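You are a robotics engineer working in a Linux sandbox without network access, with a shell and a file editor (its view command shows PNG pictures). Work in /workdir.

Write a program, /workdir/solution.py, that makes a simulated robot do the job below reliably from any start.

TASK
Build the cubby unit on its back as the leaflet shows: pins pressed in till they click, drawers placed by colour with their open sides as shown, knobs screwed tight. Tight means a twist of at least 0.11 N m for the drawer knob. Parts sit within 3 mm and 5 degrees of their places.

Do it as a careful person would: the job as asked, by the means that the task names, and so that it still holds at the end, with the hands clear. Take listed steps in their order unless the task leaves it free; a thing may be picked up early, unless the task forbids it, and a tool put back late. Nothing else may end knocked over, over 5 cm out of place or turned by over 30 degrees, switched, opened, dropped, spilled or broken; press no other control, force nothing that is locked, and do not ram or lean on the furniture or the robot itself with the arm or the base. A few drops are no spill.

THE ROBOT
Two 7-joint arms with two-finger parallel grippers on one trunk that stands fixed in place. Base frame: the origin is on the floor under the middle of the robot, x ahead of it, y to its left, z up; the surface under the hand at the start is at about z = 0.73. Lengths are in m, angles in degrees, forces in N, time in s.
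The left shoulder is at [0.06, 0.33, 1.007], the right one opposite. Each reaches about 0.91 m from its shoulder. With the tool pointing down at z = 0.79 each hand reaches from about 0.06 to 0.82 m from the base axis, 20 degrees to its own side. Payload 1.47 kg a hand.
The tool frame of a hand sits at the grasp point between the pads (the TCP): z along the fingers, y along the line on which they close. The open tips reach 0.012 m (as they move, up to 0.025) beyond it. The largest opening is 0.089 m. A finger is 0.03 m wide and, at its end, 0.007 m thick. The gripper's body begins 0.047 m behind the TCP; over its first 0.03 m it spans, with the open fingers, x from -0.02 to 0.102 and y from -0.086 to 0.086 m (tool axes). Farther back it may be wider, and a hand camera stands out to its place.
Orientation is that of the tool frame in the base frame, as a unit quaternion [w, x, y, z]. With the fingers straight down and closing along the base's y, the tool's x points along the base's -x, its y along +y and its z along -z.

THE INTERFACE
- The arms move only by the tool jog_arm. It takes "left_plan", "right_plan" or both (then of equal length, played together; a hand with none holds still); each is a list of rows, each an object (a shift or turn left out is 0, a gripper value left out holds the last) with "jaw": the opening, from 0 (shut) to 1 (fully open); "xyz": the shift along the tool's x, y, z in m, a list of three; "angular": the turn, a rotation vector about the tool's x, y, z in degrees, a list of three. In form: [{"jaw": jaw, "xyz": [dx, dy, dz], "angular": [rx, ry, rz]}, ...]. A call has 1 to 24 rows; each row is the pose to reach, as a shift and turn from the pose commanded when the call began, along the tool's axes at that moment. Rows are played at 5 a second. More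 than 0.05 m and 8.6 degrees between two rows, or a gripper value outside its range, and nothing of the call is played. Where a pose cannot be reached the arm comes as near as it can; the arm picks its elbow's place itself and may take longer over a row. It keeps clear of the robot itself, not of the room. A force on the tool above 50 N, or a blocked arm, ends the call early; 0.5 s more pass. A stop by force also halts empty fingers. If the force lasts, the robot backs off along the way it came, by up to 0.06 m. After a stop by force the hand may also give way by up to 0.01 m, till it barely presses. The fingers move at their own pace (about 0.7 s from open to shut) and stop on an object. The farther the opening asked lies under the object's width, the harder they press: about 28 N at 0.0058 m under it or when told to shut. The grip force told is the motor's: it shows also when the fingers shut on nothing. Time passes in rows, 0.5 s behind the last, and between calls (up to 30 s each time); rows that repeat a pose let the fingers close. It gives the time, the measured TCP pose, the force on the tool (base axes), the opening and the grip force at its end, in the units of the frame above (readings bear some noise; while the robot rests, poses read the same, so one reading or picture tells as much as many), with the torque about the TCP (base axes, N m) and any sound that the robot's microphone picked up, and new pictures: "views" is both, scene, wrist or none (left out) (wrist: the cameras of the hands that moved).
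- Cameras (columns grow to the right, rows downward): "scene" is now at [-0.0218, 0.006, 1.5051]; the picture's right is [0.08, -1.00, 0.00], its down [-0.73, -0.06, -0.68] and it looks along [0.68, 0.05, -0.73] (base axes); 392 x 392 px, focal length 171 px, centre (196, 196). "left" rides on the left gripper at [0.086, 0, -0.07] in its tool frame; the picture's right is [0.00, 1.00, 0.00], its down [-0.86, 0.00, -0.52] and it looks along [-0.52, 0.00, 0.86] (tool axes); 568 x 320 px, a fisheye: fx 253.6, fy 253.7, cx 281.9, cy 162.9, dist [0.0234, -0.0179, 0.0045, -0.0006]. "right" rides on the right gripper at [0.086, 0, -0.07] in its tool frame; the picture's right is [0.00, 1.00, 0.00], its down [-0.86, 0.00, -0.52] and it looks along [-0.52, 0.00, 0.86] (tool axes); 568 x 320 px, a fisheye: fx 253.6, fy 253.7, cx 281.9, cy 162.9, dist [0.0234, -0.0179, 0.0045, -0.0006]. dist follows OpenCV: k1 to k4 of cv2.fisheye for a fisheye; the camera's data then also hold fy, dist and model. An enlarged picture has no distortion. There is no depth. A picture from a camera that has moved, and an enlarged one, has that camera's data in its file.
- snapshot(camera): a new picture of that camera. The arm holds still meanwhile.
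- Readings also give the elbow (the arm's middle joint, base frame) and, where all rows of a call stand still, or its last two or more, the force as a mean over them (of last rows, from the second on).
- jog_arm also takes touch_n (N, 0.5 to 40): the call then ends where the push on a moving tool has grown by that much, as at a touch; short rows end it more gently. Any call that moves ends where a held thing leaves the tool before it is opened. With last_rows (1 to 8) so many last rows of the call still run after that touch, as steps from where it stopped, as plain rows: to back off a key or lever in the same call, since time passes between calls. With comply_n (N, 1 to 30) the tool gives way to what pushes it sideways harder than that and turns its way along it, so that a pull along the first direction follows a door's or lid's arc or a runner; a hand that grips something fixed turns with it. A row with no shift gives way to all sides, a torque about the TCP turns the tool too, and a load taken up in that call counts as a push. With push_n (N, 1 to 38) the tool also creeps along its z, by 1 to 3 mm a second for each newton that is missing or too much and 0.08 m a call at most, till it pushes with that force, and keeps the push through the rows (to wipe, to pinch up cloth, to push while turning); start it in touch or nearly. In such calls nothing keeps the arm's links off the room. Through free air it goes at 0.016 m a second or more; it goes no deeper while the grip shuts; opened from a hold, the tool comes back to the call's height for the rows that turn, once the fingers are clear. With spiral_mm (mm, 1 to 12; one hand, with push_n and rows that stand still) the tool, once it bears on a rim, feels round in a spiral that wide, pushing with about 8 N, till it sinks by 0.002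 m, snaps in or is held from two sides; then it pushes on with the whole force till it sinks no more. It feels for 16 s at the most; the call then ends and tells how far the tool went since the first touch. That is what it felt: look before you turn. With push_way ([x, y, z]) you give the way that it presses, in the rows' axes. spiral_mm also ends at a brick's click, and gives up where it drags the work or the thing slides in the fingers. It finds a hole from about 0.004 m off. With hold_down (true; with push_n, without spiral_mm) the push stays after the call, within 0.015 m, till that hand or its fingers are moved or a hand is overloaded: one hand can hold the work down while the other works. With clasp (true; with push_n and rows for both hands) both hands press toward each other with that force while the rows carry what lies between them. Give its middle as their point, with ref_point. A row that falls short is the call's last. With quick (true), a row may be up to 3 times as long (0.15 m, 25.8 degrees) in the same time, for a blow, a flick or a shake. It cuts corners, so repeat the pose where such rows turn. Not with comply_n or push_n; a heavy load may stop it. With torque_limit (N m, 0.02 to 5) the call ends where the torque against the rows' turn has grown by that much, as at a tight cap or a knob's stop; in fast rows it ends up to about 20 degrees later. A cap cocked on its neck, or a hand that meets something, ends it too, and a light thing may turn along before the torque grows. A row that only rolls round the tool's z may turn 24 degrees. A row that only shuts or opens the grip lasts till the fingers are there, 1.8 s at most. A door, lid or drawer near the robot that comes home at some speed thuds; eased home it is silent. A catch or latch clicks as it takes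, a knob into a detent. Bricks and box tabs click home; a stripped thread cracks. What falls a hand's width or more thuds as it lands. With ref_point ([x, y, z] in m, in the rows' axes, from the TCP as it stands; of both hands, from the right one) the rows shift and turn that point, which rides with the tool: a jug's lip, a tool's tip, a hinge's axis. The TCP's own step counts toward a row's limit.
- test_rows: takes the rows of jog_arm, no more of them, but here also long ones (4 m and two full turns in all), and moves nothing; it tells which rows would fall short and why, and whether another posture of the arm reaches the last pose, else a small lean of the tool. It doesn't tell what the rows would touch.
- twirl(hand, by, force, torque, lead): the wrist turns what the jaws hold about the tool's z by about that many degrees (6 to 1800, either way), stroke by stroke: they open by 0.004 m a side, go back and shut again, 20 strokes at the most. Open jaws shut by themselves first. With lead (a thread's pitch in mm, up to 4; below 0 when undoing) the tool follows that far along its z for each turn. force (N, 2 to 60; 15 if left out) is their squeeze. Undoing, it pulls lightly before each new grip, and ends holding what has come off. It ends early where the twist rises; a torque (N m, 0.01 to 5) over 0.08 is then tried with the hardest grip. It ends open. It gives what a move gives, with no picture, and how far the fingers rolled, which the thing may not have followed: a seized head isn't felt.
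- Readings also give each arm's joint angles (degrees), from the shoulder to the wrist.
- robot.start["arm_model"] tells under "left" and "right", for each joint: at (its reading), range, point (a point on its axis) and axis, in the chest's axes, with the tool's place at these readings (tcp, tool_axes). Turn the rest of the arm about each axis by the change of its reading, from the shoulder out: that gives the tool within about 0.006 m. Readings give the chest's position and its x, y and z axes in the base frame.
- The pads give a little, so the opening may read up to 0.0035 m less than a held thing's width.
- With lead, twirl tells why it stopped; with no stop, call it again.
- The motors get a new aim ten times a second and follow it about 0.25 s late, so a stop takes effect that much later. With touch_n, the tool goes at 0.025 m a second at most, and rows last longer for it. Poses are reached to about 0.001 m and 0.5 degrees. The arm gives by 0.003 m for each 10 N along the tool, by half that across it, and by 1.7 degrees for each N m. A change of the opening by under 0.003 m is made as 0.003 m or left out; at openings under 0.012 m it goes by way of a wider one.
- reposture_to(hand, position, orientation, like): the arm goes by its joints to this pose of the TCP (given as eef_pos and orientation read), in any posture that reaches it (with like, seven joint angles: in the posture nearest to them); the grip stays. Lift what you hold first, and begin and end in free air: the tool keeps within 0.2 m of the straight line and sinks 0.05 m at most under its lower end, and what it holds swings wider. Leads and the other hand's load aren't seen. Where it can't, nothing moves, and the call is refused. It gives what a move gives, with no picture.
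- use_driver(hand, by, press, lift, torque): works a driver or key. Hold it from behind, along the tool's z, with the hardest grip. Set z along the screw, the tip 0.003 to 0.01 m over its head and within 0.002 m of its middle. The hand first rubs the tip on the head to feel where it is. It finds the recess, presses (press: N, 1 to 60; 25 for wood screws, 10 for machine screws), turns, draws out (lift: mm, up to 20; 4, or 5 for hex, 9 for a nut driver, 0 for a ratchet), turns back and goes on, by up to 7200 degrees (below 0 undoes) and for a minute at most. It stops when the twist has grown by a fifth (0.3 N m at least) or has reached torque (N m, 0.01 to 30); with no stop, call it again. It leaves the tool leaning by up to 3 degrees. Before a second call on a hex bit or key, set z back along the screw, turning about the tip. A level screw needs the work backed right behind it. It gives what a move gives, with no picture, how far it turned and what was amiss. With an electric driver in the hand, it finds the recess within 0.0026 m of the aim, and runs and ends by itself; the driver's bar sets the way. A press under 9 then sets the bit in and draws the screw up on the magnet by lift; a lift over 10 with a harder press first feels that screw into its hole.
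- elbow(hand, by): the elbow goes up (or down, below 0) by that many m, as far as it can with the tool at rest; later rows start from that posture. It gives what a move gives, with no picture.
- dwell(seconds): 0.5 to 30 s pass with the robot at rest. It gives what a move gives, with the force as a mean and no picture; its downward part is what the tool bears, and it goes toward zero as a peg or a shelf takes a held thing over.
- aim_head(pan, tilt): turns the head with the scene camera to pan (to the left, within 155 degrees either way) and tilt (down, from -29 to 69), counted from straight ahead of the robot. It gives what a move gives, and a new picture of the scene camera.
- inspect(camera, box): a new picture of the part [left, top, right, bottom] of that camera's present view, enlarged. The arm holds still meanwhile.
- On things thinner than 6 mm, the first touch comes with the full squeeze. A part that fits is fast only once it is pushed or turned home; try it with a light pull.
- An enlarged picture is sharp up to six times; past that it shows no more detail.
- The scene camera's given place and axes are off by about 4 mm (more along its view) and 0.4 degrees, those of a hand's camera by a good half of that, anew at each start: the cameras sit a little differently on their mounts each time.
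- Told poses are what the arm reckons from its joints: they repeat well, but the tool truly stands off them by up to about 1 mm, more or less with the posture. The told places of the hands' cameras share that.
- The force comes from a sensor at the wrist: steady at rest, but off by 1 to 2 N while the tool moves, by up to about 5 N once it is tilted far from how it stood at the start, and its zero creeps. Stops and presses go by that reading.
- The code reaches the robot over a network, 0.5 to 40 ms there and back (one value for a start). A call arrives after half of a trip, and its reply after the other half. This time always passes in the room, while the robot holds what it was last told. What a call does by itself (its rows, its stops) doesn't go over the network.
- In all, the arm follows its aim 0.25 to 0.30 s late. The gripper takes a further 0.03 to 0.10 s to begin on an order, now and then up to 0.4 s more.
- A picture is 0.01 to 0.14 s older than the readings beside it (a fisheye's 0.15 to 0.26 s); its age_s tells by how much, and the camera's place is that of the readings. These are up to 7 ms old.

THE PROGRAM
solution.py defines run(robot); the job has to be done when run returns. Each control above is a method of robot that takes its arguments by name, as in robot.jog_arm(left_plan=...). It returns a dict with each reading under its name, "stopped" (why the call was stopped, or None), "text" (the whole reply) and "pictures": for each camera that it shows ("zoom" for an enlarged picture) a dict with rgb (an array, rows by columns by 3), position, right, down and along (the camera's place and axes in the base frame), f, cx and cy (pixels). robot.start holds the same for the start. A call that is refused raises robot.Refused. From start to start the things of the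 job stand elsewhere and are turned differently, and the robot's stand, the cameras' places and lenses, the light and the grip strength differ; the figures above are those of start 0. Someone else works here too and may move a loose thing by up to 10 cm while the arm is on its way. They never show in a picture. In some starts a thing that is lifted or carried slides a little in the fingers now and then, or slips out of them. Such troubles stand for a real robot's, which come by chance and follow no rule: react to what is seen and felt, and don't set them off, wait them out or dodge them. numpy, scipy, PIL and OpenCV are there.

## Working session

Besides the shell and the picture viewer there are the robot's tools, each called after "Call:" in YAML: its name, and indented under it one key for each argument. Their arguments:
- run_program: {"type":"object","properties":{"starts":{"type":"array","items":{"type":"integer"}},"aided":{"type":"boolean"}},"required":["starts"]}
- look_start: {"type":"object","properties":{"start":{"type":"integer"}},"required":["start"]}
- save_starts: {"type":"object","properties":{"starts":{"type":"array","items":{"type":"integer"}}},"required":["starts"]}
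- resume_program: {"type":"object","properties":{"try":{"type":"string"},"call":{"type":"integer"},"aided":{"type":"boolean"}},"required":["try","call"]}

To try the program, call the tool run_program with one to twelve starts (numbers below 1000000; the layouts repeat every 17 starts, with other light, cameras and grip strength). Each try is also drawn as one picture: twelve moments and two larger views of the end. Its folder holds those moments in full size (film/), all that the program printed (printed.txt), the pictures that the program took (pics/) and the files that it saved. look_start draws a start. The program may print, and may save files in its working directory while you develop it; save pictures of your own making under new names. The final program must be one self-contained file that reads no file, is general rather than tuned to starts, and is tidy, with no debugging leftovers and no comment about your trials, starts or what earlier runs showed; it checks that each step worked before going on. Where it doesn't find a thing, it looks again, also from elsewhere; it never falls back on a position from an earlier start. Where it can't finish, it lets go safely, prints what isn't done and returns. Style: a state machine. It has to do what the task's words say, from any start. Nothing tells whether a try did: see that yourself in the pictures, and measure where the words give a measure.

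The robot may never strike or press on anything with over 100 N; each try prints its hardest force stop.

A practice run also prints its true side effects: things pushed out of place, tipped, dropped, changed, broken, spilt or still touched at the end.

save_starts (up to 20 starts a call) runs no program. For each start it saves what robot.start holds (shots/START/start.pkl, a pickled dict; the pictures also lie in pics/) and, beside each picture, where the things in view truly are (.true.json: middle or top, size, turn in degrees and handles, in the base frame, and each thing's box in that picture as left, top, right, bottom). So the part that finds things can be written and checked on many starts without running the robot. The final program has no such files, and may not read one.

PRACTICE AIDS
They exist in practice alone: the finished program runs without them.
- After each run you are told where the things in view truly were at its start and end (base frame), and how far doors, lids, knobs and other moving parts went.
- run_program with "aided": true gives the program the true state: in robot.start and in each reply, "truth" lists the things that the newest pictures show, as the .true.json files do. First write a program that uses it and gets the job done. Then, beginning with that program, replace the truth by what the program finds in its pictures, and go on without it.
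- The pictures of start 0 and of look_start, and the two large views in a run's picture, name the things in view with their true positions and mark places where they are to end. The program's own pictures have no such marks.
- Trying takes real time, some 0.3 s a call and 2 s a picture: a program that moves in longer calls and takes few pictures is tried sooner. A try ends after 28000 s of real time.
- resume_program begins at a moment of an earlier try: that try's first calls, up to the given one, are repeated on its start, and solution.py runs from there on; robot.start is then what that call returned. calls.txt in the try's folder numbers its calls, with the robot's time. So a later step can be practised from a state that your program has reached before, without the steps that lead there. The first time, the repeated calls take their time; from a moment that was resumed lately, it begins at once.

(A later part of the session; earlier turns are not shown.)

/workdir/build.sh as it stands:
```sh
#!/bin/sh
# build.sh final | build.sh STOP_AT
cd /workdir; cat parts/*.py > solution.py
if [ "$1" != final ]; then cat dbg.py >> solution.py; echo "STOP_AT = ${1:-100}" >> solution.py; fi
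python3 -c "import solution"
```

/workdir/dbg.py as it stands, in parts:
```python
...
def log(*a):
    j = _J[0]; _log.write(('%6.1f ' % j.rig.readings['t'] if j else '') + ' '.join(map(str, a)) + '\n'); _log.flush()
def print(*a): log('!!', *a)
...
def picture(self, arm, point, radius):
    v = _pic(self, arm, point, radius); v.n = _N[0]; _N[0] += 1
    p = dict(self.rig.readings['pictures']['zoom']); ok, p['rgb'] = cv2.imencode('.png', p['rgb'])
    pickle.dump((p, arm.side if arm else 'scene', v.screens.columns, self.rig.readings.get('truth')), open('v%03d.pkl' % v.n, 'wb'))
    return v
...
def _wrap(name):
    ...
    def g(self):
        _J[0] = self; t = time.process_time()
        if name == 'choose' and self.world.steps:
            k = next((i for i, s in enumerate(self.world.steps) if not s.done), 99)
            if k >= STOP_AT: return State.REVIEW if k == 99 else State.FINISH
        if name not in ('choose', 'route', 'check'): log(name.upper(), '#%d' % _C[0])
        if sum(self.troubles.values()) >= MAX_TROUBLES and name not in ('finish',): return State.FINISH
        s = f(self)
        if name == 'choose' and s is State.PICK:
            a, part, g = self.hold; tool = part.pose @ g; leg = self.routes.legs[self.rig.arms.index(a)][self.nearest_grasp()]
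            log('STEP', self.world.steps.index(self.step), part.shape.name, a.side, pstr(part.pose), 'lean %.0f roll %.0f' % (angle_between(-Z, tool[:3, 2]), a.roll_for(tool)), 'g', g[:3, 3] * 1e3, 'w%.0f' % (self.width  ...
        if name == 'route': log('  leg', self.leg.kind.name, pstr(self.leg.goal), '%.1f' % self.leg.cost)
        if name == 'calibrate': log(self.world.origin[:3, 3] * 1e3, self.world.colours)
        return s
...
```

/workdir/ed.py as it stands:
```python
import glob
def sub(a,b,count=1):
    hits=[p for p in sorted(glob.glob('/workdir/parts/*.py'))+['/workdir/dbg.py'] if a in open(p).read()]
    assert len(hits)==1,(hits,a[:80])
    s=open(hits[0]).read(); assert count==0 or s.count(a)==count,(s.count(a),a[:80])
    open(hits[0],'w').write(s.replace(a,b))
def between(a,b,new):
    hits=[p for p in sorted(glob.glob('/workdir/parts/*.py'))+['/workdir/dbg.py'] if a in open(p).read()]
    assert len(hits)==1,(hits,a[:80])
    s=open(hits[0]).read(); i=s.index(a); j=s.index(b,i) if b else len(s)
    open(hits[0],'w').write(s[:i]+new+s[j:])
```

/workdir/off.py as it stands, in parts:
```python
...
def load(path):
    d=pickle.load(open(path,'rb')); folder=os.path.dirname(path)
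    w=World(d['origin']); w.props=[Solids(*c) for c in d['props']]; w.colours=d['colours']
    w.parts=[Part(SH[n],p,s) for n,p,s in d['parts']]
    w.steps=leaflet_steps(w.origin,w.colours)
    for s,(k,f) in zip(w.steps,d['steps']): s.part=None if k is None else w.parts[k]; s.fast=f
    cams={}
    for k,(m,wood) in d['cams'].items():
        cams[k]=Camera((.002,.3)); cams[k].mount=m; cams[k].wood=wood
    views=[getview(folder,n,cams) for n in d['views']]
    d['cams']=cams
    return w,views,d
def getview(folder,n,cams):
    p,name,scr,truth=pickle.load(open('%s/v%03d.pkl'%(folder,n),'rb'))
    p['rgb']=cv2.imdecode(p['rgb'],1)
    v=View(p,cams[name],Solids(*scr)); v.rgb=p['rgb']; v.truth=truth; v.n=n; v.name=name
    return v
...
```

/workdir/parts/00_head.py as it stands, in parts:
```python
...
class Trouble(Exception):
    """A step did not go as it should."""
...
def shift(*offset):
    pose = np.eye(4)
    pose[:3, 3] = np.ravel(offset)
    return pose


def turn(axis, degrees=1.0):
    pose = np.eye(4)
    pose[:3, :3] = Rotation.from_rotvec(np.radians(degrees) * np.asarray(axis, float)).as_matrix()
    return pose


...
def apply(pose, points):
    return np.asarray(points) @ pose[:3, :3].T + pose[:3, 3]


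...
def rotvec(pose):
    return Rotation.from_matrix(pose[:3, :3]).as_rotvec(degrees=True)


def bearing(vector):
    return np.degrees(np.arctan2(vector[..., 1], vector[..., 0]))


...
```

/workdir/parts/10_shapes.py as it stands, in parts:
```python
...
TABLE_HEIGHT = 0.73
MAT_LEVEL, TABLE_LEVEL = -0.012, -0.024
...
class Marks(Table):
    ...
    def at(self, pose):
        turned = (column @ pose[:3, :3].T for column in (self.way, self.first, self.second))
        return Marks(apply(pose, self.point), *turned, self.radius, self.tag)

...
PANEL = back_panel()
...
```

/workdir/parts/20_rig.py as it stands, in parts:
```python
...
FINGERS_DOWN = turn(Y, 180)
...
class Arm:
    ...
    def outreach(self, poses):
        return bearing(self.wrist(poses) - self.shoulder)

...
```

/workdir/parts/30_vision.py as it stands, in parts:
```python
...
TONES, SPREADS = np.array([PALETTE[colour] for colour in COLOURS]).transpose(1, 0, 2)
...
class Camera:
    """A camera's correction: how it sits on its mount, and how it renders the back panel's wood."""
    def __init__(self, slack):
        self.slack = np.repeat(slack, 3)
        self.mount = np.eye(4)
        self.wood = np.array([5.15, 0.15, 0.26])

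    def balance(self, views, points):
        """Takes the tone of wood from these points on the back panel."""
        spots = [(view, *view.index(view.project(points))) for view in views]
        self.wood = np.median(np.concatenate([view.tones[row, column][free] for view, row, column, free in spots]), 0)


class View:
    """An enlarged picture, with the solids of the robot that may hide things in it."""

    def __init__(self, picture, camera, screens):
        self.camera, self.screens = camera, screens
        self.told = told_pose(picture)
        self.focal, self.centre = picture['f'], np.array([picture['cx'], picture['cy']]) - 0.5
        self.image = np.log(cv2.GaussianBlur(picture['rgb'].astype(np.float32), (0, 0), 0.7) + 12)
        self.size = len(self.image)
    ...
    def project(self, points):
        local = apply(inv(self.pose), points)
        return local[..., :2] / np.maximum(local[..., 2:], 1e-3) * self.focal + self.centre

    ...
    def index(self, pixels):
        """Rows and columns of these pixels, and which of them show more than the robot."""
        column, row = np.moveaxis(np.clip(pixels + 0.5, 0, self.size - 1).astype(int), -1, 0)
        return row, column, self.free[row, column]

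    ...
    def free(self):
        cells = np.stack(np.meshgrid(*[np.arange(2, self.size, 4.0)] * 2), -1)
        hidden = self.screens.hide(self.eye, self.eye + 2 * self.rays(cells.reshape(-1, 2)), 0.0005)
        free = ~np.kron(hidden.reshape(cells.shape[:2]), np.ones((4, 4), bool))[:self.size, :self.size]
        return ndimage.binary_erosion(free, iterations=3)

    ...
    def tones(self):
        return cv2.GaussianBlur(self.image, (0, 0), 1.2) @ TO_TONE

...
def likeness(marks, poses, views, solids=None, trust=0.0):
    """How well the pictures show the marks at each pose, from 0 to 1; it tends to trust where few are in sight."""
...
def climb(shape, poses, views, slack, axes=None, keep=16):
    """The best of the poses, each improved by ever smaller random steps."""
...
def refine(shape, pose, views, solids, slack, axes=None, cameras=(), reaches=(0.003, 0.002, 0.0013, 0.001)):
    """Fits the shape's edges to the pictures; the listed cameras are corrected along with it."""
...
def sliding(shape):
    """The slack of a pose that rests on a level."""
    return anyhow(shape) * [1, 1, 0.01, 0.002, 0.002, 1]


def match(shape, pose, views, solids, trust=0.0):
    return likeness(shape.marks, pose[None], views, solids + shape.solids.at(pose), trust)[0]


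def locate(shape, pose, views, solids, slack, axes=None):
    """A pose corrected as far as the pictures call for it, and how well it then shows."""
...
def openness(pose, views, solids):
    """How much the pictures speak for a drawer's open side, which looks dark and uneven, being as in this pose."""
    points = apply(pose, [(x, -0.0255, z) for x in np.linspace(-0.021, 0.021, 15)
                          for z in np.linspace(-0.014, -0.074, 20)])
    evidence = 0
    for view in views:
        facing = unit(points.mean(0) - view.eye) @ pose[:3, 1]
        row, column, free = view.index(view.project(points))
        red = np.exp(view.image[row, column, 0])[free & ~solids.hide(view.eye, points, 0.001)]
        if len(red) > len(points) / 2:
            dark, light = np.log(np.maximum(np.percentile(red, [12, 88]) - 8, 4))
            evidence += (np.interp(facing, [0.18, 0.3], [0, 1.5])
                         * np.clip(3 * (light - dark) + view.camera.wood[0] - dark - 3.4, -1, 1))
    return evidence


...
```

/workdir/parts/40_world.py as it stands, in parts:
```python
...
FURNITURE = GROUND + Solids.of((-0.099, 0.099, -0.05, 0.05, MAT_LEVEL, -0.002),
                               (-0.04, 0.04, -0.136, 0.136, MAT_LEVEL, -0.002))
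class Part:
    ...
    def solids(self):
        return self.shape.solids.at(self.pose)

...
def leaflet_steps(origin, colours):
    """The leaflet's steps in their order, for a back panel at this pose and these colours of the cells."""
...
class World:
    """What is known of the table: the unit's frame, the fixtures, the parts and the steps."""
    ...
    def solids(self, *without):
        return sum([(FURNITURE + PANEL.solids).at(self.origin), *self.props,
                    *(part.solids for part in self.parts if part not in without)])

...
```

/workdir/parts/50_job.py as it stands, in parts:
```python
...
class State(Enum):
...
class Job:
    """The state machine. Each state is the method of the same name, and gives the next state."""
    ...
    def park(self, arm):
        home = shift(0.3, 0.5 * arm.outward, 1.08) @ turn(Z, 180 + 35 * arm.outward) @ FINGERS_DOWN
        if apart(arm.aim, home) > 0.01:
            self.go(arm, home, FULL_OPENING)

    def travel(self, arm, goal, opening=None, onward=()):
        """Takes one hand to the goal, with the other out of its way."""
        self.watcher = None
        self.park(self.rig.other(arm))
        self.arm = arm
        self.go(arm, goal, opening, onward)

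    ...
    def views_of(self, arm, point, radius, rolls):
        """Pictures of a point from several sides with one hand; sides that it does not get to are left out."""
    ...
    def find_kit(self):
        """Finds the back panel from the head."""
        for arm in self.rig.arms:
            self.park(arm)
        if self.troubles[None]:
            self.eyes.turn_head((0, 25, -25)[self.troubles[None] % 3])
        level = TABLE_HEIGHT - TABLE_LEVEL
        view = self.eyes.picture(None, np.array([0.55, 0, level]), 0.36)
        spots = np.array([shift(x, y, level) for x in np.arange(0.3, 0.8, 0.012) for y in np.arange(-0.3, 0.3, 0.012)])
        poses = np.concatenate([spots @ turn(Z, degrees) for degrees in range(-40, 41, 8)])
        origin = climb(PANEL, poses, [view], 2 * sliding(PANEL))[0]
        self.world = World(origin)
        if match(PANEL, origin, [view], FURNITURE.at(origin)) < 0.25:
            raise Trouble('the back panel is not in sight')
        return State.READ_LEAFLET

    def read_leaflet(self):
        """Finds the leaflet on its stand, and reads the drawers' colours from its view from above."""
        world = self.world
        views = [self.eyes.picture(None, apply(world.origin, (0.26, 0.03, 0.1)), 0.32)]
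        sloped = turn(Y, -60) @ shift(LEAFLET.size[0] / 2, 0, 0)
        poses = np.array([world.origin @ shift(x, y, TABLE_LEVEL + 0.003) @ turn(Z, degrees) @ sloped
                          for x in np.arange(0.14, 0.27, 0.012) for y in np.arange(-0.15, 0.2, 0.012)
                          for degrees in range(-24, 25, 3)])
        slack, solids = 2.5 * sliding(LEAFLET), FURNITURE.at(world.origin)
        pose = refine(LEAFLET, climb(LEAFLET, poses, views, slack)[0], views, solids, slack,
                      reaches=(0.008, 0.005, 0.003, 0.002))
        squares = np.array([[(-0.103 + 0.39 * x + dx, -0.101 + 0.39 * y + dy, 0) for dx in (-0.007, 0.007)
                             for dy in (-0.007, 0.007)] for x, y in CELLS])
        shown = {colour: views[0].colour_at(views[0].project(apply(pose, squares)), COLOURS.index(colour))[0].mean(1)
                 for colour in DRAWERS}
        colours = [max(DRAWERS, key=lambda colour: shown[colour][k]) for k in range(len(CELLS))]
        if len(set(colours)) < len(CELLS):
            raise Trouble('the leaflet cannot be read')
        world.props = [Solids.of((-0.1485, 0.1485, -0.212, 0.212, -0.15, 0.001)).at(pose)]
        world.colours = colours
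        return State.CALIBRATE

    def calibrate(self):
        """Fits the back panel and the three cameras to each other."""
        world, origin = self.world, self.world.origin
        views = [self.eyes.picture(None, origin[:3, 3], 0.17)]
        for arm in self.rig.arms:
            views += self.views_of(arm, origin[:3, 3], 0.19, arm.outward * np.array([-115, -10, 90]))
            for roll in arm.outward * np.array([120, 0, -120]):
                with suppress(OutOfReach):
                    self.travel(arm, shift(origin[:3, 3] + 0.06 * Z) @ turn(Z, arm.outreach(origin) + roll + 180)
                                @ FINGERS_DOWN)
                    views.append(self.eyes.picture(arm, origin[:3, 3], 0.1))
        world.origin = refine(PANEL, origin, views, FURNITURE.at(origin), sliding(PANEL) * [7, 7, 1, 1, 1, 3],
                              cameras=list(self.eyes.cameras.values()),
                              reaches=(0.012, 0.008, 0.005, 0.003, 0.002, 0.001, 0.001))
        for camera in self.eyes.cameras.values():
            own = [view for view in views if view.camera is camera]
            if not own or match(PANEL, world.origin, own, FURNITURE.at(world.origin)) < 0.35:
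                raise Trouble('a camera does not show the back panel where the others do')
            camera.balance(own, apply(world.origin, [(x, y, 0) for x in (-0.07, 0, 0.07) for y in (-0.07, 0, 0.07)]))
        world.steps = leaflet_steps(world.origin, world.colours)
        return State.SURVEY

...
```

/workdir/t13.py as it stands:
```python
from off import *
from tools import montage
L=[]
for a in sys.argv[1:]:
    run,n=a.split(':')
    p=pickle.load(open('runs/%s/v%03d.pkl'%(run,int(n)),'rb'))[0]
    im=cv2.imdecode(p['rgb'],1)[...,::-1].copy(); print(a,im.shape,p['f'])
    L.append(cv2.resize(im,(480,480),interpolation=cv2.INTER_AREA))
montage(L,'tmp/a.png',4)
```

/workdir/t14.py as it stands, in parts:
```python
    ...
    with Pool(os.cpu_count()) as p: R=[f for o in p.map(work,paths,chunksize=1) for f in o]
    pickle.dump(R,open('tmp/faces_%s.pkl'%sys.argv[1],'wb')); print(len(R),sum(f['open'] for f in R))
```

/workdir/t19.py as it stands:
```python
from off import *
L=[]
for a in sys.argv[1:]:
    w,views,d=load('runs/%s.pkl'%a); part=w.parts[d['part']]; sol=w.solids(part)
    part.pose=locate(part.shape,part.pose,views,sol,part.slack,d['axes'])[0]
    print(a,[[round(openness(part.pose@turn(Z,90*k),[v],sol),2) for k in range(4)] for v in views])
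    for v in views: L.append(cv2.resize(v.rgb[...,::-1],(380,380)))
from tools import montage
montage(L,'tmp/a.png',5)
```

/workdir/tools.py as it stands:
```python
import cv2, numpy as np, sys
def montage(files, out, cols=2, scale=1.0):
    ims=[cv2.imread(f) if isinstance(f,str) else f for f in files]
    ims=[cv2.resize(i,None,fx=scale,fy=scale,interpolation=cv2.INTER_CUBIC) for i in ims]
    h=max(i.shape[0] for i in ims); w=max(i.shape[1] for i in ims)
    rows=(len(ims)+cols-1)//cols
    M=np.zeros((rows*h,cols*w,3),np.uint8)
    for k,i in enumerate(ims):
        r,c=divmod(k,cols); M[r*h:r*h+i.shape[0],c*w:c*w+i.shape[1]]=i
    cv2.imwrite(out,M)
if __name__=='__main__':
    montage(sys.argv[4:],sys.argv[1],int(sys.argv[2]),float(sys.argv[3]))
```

```bash
cd /workdir; awk '/STEP 15/{p=1} /STEP 16/{p=0} p' runs/019_start28/log.txt | grep confirm | sed -e 's/.*confirm//' -e 's/True.*rot//' ; python3 t19.py 019_start28/c112 019_start28/c113 019_start28/c115 019_start28/c117 019_start28/c119 019_start28/c121; cp tmp/a.png tmp/c.png; python3 t13.py 019_start20:0 019_start20:1 019_start26:1 019_start26:3
```

```text
 red drawer [112]  0.1 [ 243.7 -303.4    2.4] y91 t90.0 ERR[-1.2  0.3  0.4] ty-123.0 tt90 [0.0, -0.82, -2.55, -0.66]
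 red drawer [113, 114]  0.2 [-157.9  221.3   42.9] y-0 t89.6 ERR[ 1.2 -1.4 -0.4] ty160.0 tt90 [0.0, -0.78, -0.59, -2.19]
 red drawer [115, 116]  0.3 [  21.3 -278.    42.1] y68 t90.2 ERR[ 0.1  1.6 -1.7] ty15.0 tt90 [0.0, -1.64, -1.97, -3.1]
 red drawer [117, 118]  1.8 [-158.8  221.5   46.4] y-0 t88.1 ERR[ 0.4 -1.4 -1. ] ty157.0 tt90 [0.0, -0.31, -1.1, -2.28]
 red drawer [119, 120]  0.7 [  20.7 -278.6   42.5] y103 t90.5 ERR[ 0.6  2.  -1.1] ty76.0 tt92 [0.0, -1.93, -2.15, -3.23]
 red drawer [121, 122]  0.8 [-158.7  222.4   46.1] y92 t89.0 ERR[ 0.5 -0.4 -0.7] ty-104.0 tt91 [0.0, -0.85, -1.97, -0.18]
 red drawer [123]  0.1 [-158.6  221.8   14.6] y104 t90.0 ERR[0.6 0.3 0.5] ty-127.0 tt90 [0.0, -1.05, -0.6, -2.37]
 red drawer [124, 125]  0.5 [ 32.   66.2 179.2] y-90 t0.8 ERR[ 0.4  0.3 -0.6] ty-90.0 tt0 [0.0, -3.81, -1.85, -3.88]
 red drawer [126, 127]  0.4 [31.3 66.7 79.6] y-90 t0.4 ERR[ 0.3  0.7 -0. ] ty-90.0 tt0 [0.0, -3.81, -1.85, -3.88]
019_start28/c112 [[0, 0.0, -1.5, 0.0]]
019_start28/c113 [[0.0, 0.0, 1.5, 0.0], [0.0, -1.5, 0, 0]]
019_start28/c115 [[-1.5, 0.0, 0.0, 0.0], [0, 1.5, 0.0, 0]]
019_start28/c117 [[0.0, 0.0, 0.0, 1.5], [0, 0.0, -1.5, 0]]
019_start28/c119 [[-1.5, 0.0, 0.0, 0.0], [0, 1.5, 0.0, 0]]
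019_start28/c121 [[0.0, 0.0, 0.0, 1.03], [0, 0.0, -1.5, 0]]
019_start20:0 (392, 392, 3) 539.5
019_start20:1 (392, 392, 3) 733.8
019_start26:1 (392, 392, 3) 637.7
019_start26:3 (392, 392, 3) 651.0
```

View /workdir/tmp/c.png

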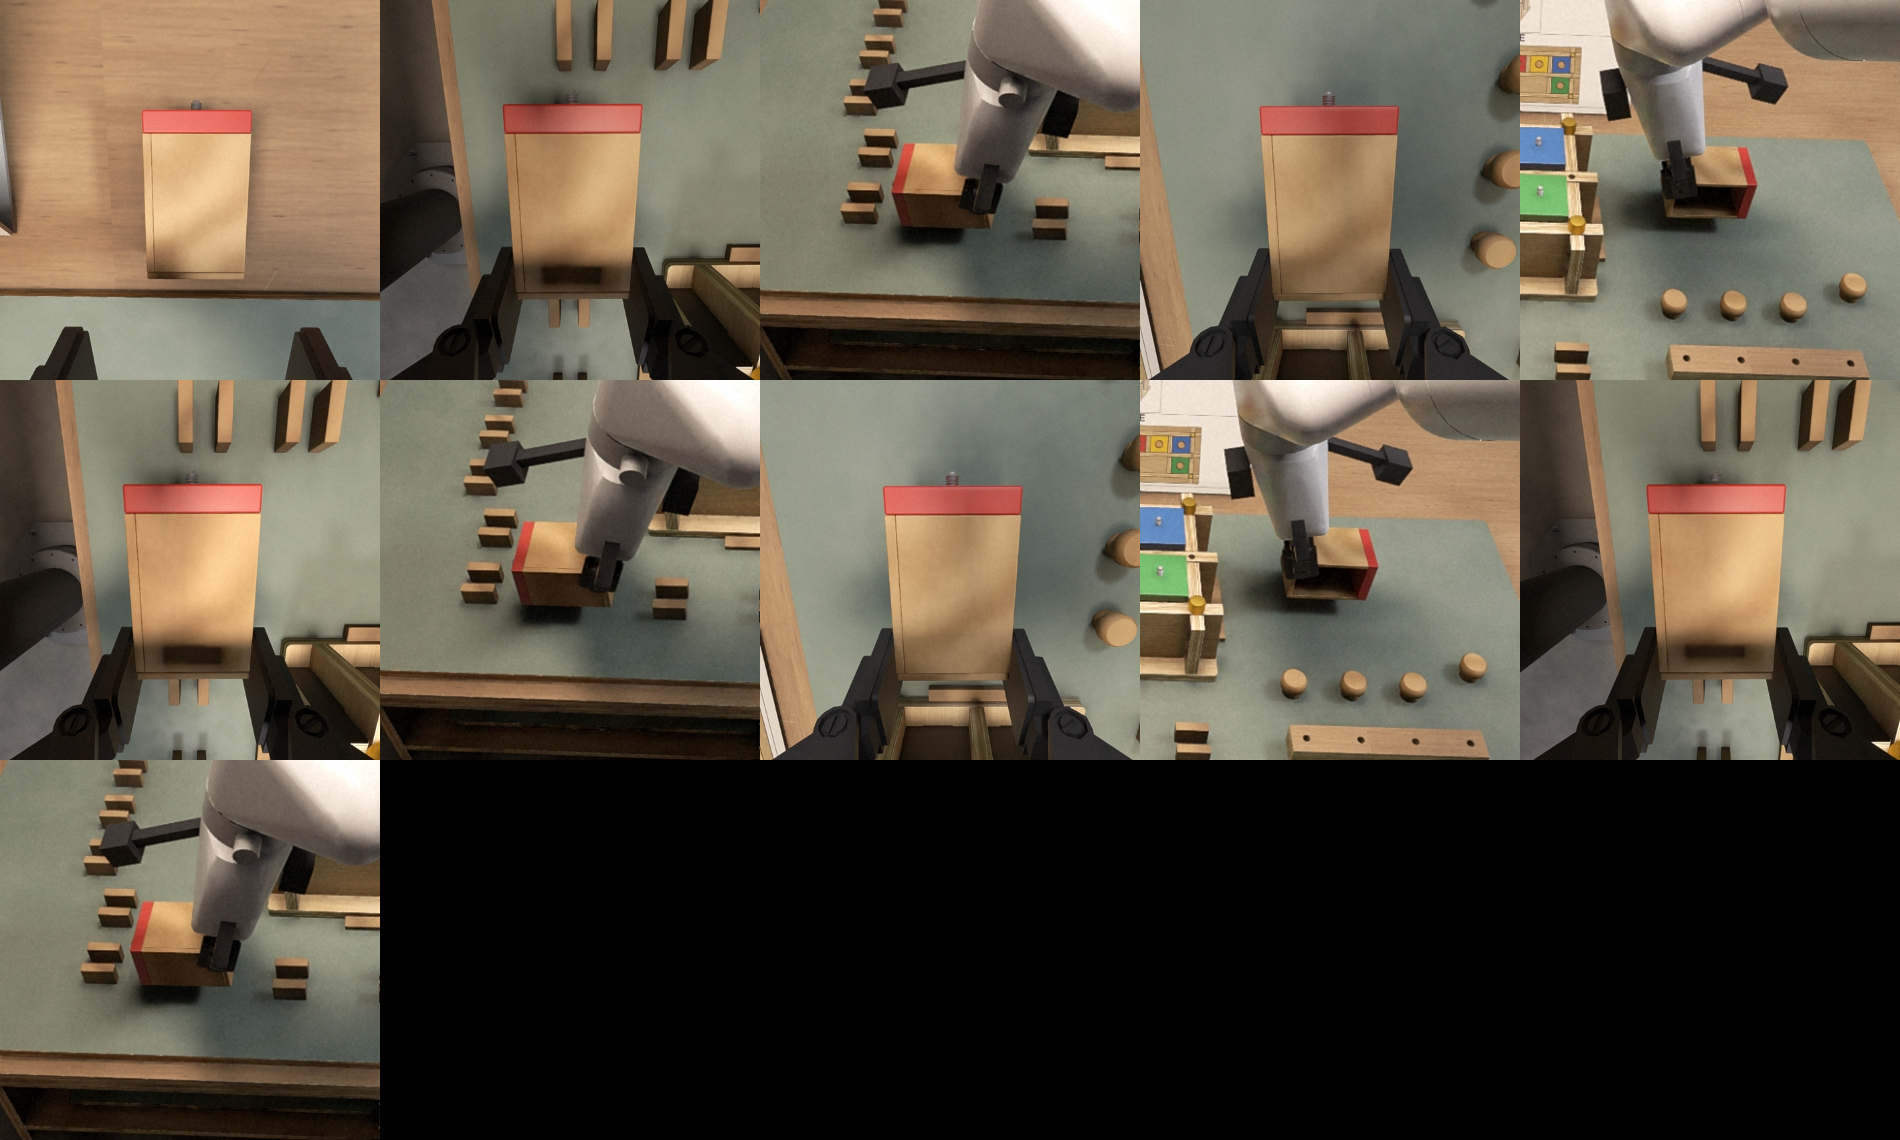

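View /workdir/tmp/a.png

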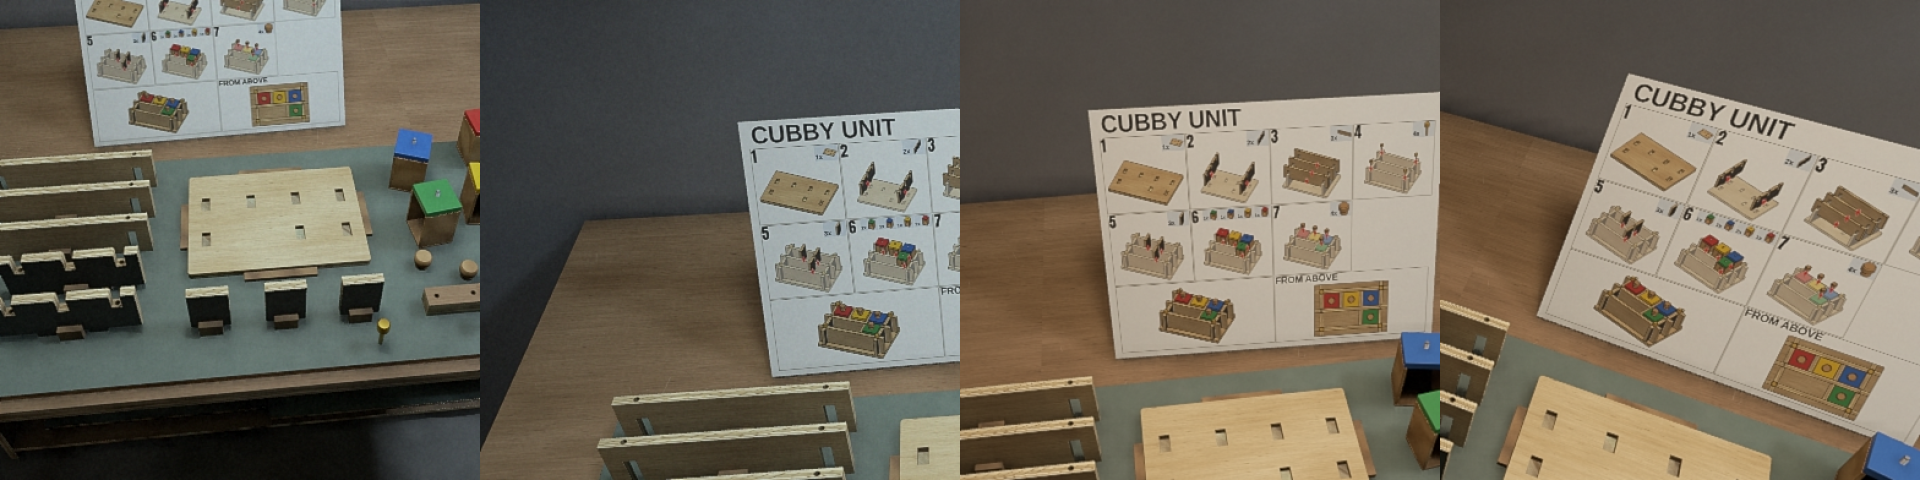

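```bash
cd /workdir; cat > t20.py <<'E'
from off import *
cams={'scene':Camera((.005,.5))}
for a in sys.argv[1:]:
    run,n=a.split(':'); view=getview('runs/'+run,int(n),cams)
    level = TABLE_HEIGHT - TABLE_LEVEL
    spots = np.array([shift(x, y, level) for x in np.arange(0.3, 0.8, 0.012) for y in np.arange(-0.3, 0.3, 0.012)])
    poses = np.concatenate([spots @ turn(Z, degrees) for degrees in range(-40, 41, 8)])
    t=time.time(); O=climb(PANEL, poses, [view], 2 * sliding(PANEL))
    print(a,'%.1f'%(time.time()-t),[((o[:2,3]*1e3).round(),round(bearing(o[:3,0])),round(match(PANEL,o,[view],FURNITURE.at(o)),2)) for o in O[:4]])
    sh=[t for t in view.truth if 'shelf' in t['name']]; c=np.mean([t['centre'] for t in sh],0); o=shift(c[0]-.03,c[1]-.3,level)
    o=refine(PANEL,o,[view],FURNITURE.at(o),2*sliding(PANEL),reaches=(.008,.005,.003,.002))
    M=PANEL.marks
    print('  true',(o[:2,3]*1e3).round(),[round(likeness(m,o[None],[view])[0],2) for m in (M,M[M.tag==0],M[M.tag==3],PANEL.sketch[PANEL.sketch.tag>=0],PANEL.sketch,PANEL.sample)])
    for tag in (0,3):
        r,c_,_=view.index(view.project(apply(o,M[M.tag==tag].point))); print('  ',tag,(np.median(view.tones[r,c_],0)-view.camera.wood-TONES[tag]).round(2).tolist())
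E
python3 t20.py 019_start20:0 019_start26:0 019_start23:0 019_start27:0
```

```text
019_start20:0 0.2 [(array([642., 257.]), 0, 0.35), (array([642., 289.]), 0, 0.33), (array([577., 254.]), 0, 0.3), (array([577., 262.]), -1, 0.3)]
  true [591. -52.] [0.31, 0.39, 0.73, 0.49, 0.31, 0.3]
   0 [0.62, -0.14, -0.1]
   3 [0.14, -0.09, -0.05]
019_start26:0 0.2 [(array([ 483., -105.]), -1, 0.62), (array([530., 204.]), 0, 0.35), (array([532., 225.]), 0, 0.31), (array([463., 208.]), -1, 0.3)]
  true [ 482. -105.] [0.61, 0.96, 0.91, 0.97, 0.63, 0.6]
   0 [0.58, -0.03, 0.01]
   3 [0.08, 0.02, 0.04]
019_start23:0 0.2 [(array([ 494., -101.]), -1, 0.61), (array([543., 202.]), 0, 0.34), (array([420., 212.]), -5, 0.31), (array([480., 201.]), -1, 0.32)]
  true [ 494. -101.] [0.59, 0.97, 0.83, 0.95, 0.63, 0.59]
   0 [0.64, 0.01, 0.0]
   3 [0.14, 0.05, 0.05]
019_start27:0 0.2 [(array([578., -52.]), 0, 0.59), (array([632., 253.]), 0, 0.41), (array([568., 258.]), -2, 0.37), (array([569., 252.]), 1, 0.37)]
  true [579. -52.] [0.56, 0.91, 0.77, 0.88, 0.57, 0.56]
   0 [0.7, -0.04, -0.03]
   3 [0.27, 0.01, 0.04]
```

```bash
cd /workdir; cat > solution.py <<'E'
import pickle, cv2, numpy as np
E
cat parts/*.py dbg.py > solution.py; cat >> solution.py <<'E'
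STOP_AT = 0
def run(robot):
    j = Job(robot); _J[0] = j
    for arm in j.rig.arms: j.park(arm)
    level = TABLE_HEIGHT - TABLE_LEVEL
    j.eyes.picture(None, np.array([0.55, 0, level]), 0.36)
    sh = [t for t in robot.start['truth'] if 'divider' in t['name']]
    c = np.mean([t['centre'] for t in sh], 0)
    j.eyes.picture(None, np.array([c[0] + .16 + .26, c[1], level + .1]), 0.38)
E
```

```text
(no output)
```

```bash
cd /workdir; ls shots | tr '\n' ' '; ls shots/0 shots/0/pics; cat > t21.py <<'E'
from off import *
cams={'scene':Camera((.005,.5))}
np.set_printoptions(precision=2)
for run in sorted(glob.glob('runs/01[1-9]*')):
    try: view=getview(run,0,cams)
    except Exception as e: continue
    if not view.truth: continue
    sh=[t for t in view.truth if 'divider' in t['name']]
    if len(sh)<3: continue
    c=np.mean([t['centre'] for t in sh],0); o=shift(c[0]+.16,c[1],.754)
    r,c_,_=view.index(view.project(apply(o,[(x,y,0) for x in (-.07,0,.07) for y in (-.07,0,.07)]))); wood=np.median(view.tones[r,c_],0)
    T=view.tones[view.free]
    br=T[T[:,0]>np.percentile(T[:,0],85)]
    print(run[5:],wood,wood-np.median(T,0),wood-T.mean(0),wood-np.median(br,0))
E
python3 t21.py | awk '!s[substr($1,4)]++'
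```

```text
0 1 10 11 12 13 14 15 16 2 3 4 5 6 7 8 9 shots/0:
pics
start.pkl

shots/0/pics:
000_left.json
000_left.png
000_left.true.json
000_right.json
000_right.png
000_right.true.json
000_scene.json
000_scene.png
000_scene.true.json
013_start0 [5.11 0.16 0.31] [0.5  0.03 0.07] [0.71 0.04 0.07] [-0.03  0.08  0.19]
013_start7 [5.13 0.12 0.27] [0.42 0.07 0.13] [0.4  0.05 0.09] [-0.09  0.09  0.21]
014_start1 [5.19 0.17 0.28] [0.48 0.03 0.07] [0.63 0.02 0.06] [-0.05  0.07  0.19]
014_start2 [5.23 0.16 0.3 ] [0.5  0.03 0.07] [0.74 0.03 0.07] [-0.05  0.08  0.19]
014_start3 [5.28 0.16 0.28] [0.48 0.01 0.06] [0.77 0.01 0.06] [-0.03  0.07  0.19]
014_start4 [5.13 0.15 0.32] [0.47 0.03 0.09] [0.58 0.03 0.08] [-0.06  0.09  0.21]
014_start8 [5.33 0.12 0.26] [0.43 0.05 0.08] [0.48 0.04 0.06] [-0.08  0.08  0.19]
014_start9 [5.19 0.13 0.23] [0.55 0.05 0.08] [0.56 0.04 0.07] [-0.06  0.09  0.19]
015_start10 [5.22 0.14 0.22] [0.51 0.03 0.07] [0.74 0.04 0.07] [-0.05  0.09  0.2 ]
015_start5 [5.31 0.11 0.19] [0.4  0.03 0.06] [0.44 0.01 0.03] [-0.04  0.06  0.14]
018_start18 [5.36 0.13 0.22] [0.44 0.   0.03] [ 0.6  -0.01  0.02] [-0.04  0.06  0.15]
018_start19 [5.22 0.14 0.24] [0.49 0.02 0.04] [0.68 0.02 0.05] [-0.04  0.08  0.18]
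018_start21 [5.24 0.16 0.31] [0.48 0.03 0.06] [0.61 0.02 0.05] [-0.04  0.08  0.19]
018_start25 [5.34 0.11 0.19] [0.41 0.04 0.07] [0.44 0.02 0.04] [-0.06  0.07  0.16]
019_start20 [5.19 0.03 0.19] [0.49 0.02 0.05] [0.74 0.03 0.06] [-0.03  0.08  0.19]
019_start23 [5.2  0.18 0.3 ] [0.51 0.03 0.07] [0.54 0.03 0.07] [-0.07  0.09  0.2 ]
019_start26 [5.16 0.14 0.3 ] [0.52 0.05 0.09] [0.53 0.03 0.08] [-0.07  0.09  0.21]
019_start27 [5.32 0.12 0.25] [0.51 0.02 0.03] [0.73 0.02 0.03] [-0.03  0.07  0.17]
019_start28 [5.42 0.12 0.2 ] [ 0.44  0.   -0.  ] [ 0.71 -0.   -0.01] [-0.02  0.05  0.13]
019_start29 [5.29 0.12 0.26] [0.5  0.03 0.06] [0.65 0.03 0.06] [-0.07  0.08  0.19]
```

```bash
cd /workdir; OMP_NUM_THREADS=1 timeout 500 python3 t14.py 019 2>&1 | tail -3; cat > t16.py <<'E'
from off import *
np.set_printoptions(precision=2,suppress=True,linewidth=200)
R=sum((pickle.load(open('tmp/faces_%s.pkl'%k,'rb')) for k in ('017','018','019')),[])
XS=np.arange(-28,28.1,1); ZS=np.arange(10,80.1,2)
inner=(abs(XS)<=21)[None]&((ZS>=14)&(ZS<=74))[:,None]
X_=[]
for a in ('019_start28/c113','019_start28/c117','019_start28/c121','018_start25/c122'):
    w,views,d=load('runs/%s.pkl'%a); part=w.parts[d['part']]; v=views[0]
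    part.pose=locate(part.shape,part.pose,views,w.solids(part),part.slack,d['axes'])[0]
    pose=min((part.pose@turn(Z,90*k) for k in range(4)),key=lambda p:p[2,1])
    r,c,fr=v.index(v.project(apply(pose,[[(x/1e3,-.0255,-z/1e3) for x in XS] for z in ZS]))); X_.append((v.image[r,c],fr,v.camera.wood))
def feat(im,shown,wood,p,q):
    red=np.log(np.maximum(np.exp(im[...,0])-8,4))[shown&inner]; lo,hi=np.percentile(red,[p,q]); return 3*(hi-lo)+wood[0]-lo
for p,q in ((12,88),(25,92),(33,94),(40,96)):
    F=np.array([(f['open'],feat(f['im'],f['shown'],f['wood'],p,q),'/c' in f['path'] and f['dist']>.2 and f['name']!='scene','/c' in f['path']) for f in R if (f['shown']&inner).sum()>.5*inner.sum() and f['facing']>.25])
    print(p,q,'shadow',np.array([feat(*x,p,q) for x in X_]))
    for nm,sel in (('watch',F[:,2]>0),('own',(F[:,3]>0)&(F[:,2]==0)),('survey',F[:,3]==0)):
        print('  ',nm,*[(o,(sel&(F[:,0]==o)).sum(),np.percentile(F[sel&(F[:,0]==o),1],[0,5,15,50] if o else [50,95,99,100])) for o in (1,0)])
E
python3 t16.py
```

```text
273 73
12 88 shadow [4.73 4.59 4.06 4.1 ]
   watch (1, 106, array([4.15, 4.69, 5.11, 6.66])) (0, 165, array([1.71, 2.1 , 2.57, 2.66]))
   own (1, 3, array([ 9.93, 10.03, 10.24, 10.98])) (0, 108, array([1.6 , 1.81, 1.86, 2.18]))
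   survey (1, 264, array([1.02, 2.62, 5.59, 8.99])) (0, 680, array([1.53, 2.67, 4.21, 6.6 ]))
25 92 shadow [1.79 1.71 2.17 1.86]
   watch (1, 106, array([3.75, 4.21, 4.95, 6.07])) (0, 165, array([1.56, 1.91, 2.21, 2.32]))
   own (1, 3, array([ 9.55,  9.64,  9.82, 10.44])) (0, 108, array([1.46, 1.67, 1.7 , 1.73]))
   survey (1, 264, array([0.78, 2.14, 4.39, 8.03])) (0, 680, array([1.31, 2.12, 3.27, 6.37]))
33 94 shadow [0.87 0.75 0.95 1.45]
   watch (1, 106, array([3.71, 4.8 , 5.22, 5.77])) (0, 165, array([1.49, 1.83, 2.09, 2.26]))
   own (1, 3, array([9.23, 9.3 , 9.45, 9.98])) (0, 108, array([1.4 , 1.61, 1.65, 1.67]))
   survey (1, 264, array([0.7 , 1.97, 3.84, 7.4 ])) (0, 680, array([1.19, 1.89, 3.3 , 6.26]))
40 96 shadow [0.77 0.62 0.7  1.31]
   watch (1, 106, array([3.5 , 4.81, 5.38, 5.64])) (0, 165, array([1.47, 1.77, 2.02, 2.24]))
   own (1, 3, array([8.92, 8.94, 8.98, 9.09])) (0, 108, array([1.4 , 1.64, 1.7 , 1.77]))
   survey (1, 264, array([0.64, 1.66, 3.32, 6.64])) (0, 680, array([1.13, 1.82, 3.55, 6.14]))
```

```bash
cd /workdir; cat > e1.py <<'E'
from ed import *
sub("np.percentile(red, [12, 88])","np.percentile(red, [33, 94])")
sub("view.camera.wood[0] - dark - 3.4, -1, 1))","view.camera.wood[0] - dark - 3, -1, 1))")
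between("    def balance(self, views, points):","class View:",'''    def estimate(self, view):
        """Takes the tone of wood roughly from the brightest part of a picture of the whole kit."""
        tones = view.tones[view.free]
        self.wood = np.median(tones[tones[:, 0] > np.percentile(tones[:, 0], 85)], 0) + (-0.05, 0.08, 0.18)

    def balance(self, views, origin):
        """Takes the tone of wood from the back panel at this pose."""
        points = apply(origin, [(x, y, 0) for x in (-0.06, 0, 0.06) for y in (-0.07, 0, 0.07)])
        spots = [(view, *view.index(view.project(points))) for view in views if view.camera is self]
        if not any(free.any() for *_, free in spots):
            raise Trouble('a camera does not show the back panel')
        self.wood = np.median(np.concatenate([view.tones[row, column][free] for view, row, column, free in spots]), 0)


''')
sub("        self.wood = np.array([5.15, 0.15, 0.26])\n","        self.wood = None\n")
between("        view = self.eyes.picture(None, np.array([0.55, 0, level]), 0.36)","    def read_leaflet",'''        view = self.eyes.picture(None, np.array([0.55, 0, level]), 0.36)
        view.camera.estimate(view)
        spots = np.array([shift(x, y, level) for x in np.arange(0.3, 0.8, 0.012) for y in np.arange(-0.3, 0.3, 0.012)])
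        poses = np.concatenate([spots @ turn(Z, degrees) for degrees in range(-40, 41, 8)])
        origin = climb(PANEL, poses, [view], 2 * sliding(PANEL))[0]
        self.world = World(origin)
        if match(PANEL, origin, [view], FURNITURE.at(origin)) < 0.45 - 0.03 * self.troubles[None]:
            raise Trouble('the back panel is not in sight')
        view.camera.balance([view], origin)
        return State.READ_LEAFLET

''')
sub("(0.26, 0.03, 0.1)), 0.32)]","(0.26, 0.02, 0.1)), 0.36)]")
between("        views = [self.eyes.picture(None, origin[:3, 3], 0.17)]","        world.steps = leaflet_steps(world.origin, world.colours)",'''        overview, views = self.eyes.picture(None, origin[:3, 3], 0.17), []
        for arm in self.rig.arms:
            views += self.views_of(arm, origin[:3, 3], 0.19, arm.outward * np.array([-115, -10, 90]))
            for roll in arm.outward * np.array([120, 0, -120]):
                with suppress(OutOfReach):
                    self.travel(arm, shift(origin[:3, 3] + 0.06 * Z) @ turn(Z, arm.outreach(origin) + roll + 180)
                                @ FINGERS_DOWN)
                    views.append(self.eyes.picture(arm, origin[:3, 3], 0.1))
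            self.eyes.cameras[arm.side].balance(views, origin)
        nearer = locate(PANEL, origin, views, FURNITURE.at(origin), 3 * sliding(PANEL))[0]
        overview.camera.mount = inv(overview.told) @ nearer @ inv(origin) @ overview.pose
        views.append(overview)
        world.origin = refine(PANEL, nearer, views, FURNITURE.at(nearer), sliding(PANEL) * [7, 7, 1, 1, 1, 3],
                              cameras=list(self.eyes.cameras.values()),
                              reaches=(0.008, 0.005, 0.003, 0.002, 0.001, 0.001))
        for camera in self.eyes.cameras.values():
            camera.balance(views, world.origin)
            own = [view for view in views if view.camera is camera]
            if match(PANEL, world.origin, own, FURNITURE.at(world.origin)) < 0.35:
                raise Trouble('a camera does not show the back panel where the others do')
''')
sub("            if k >= STOP_AT","            if k >= STOP_AT")
sub("        if name == 'calibrate': log(self.world.origin[:3, 3] * 1e3, self.world.colours)","""        if name == 'calibrate': log(self.world.origin[:3, 3] * 1e3, self.world.colours, *[(k, (c.mount[:3, 3] * 1e3).round(1), rotvec(c.mount).round(2).tolist(), c.wood.round(2).tolist()) for k, c in self.eyes.cameras.items()])
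        if name == 'read_leaflet' and STOP_AT == -2 or name == 'calibrate' and STOP_AT == -1: builtins.print(self.world.origin[:2, 3] * 1e3, self.world.colours); return State.DONE""")
E
python3 e1.py; sed -i "s/    for k,(m,wood) in d\['cams'\].items():/    for k,(m,wood) in d['cams'].items():/" off.py; ./build.sh -2; grep -n "turn_head" -B3 -A3 parts/50_job.py
```

```text
214-        for arm in self.rig.arms:
215-            self.park(arm)
216-        if self.troubles[None]:
217:            self.eyes.turn_head((0, 25, -25)[self.troubles[None] % 3])
218-        level = TABLE_HEIGHT - TABLE_LEVEL
219-        view = self.eyes.picture(None, np.array([0.55, 0, level]), 0.36)
220-        view.camera.estimate(view)
```

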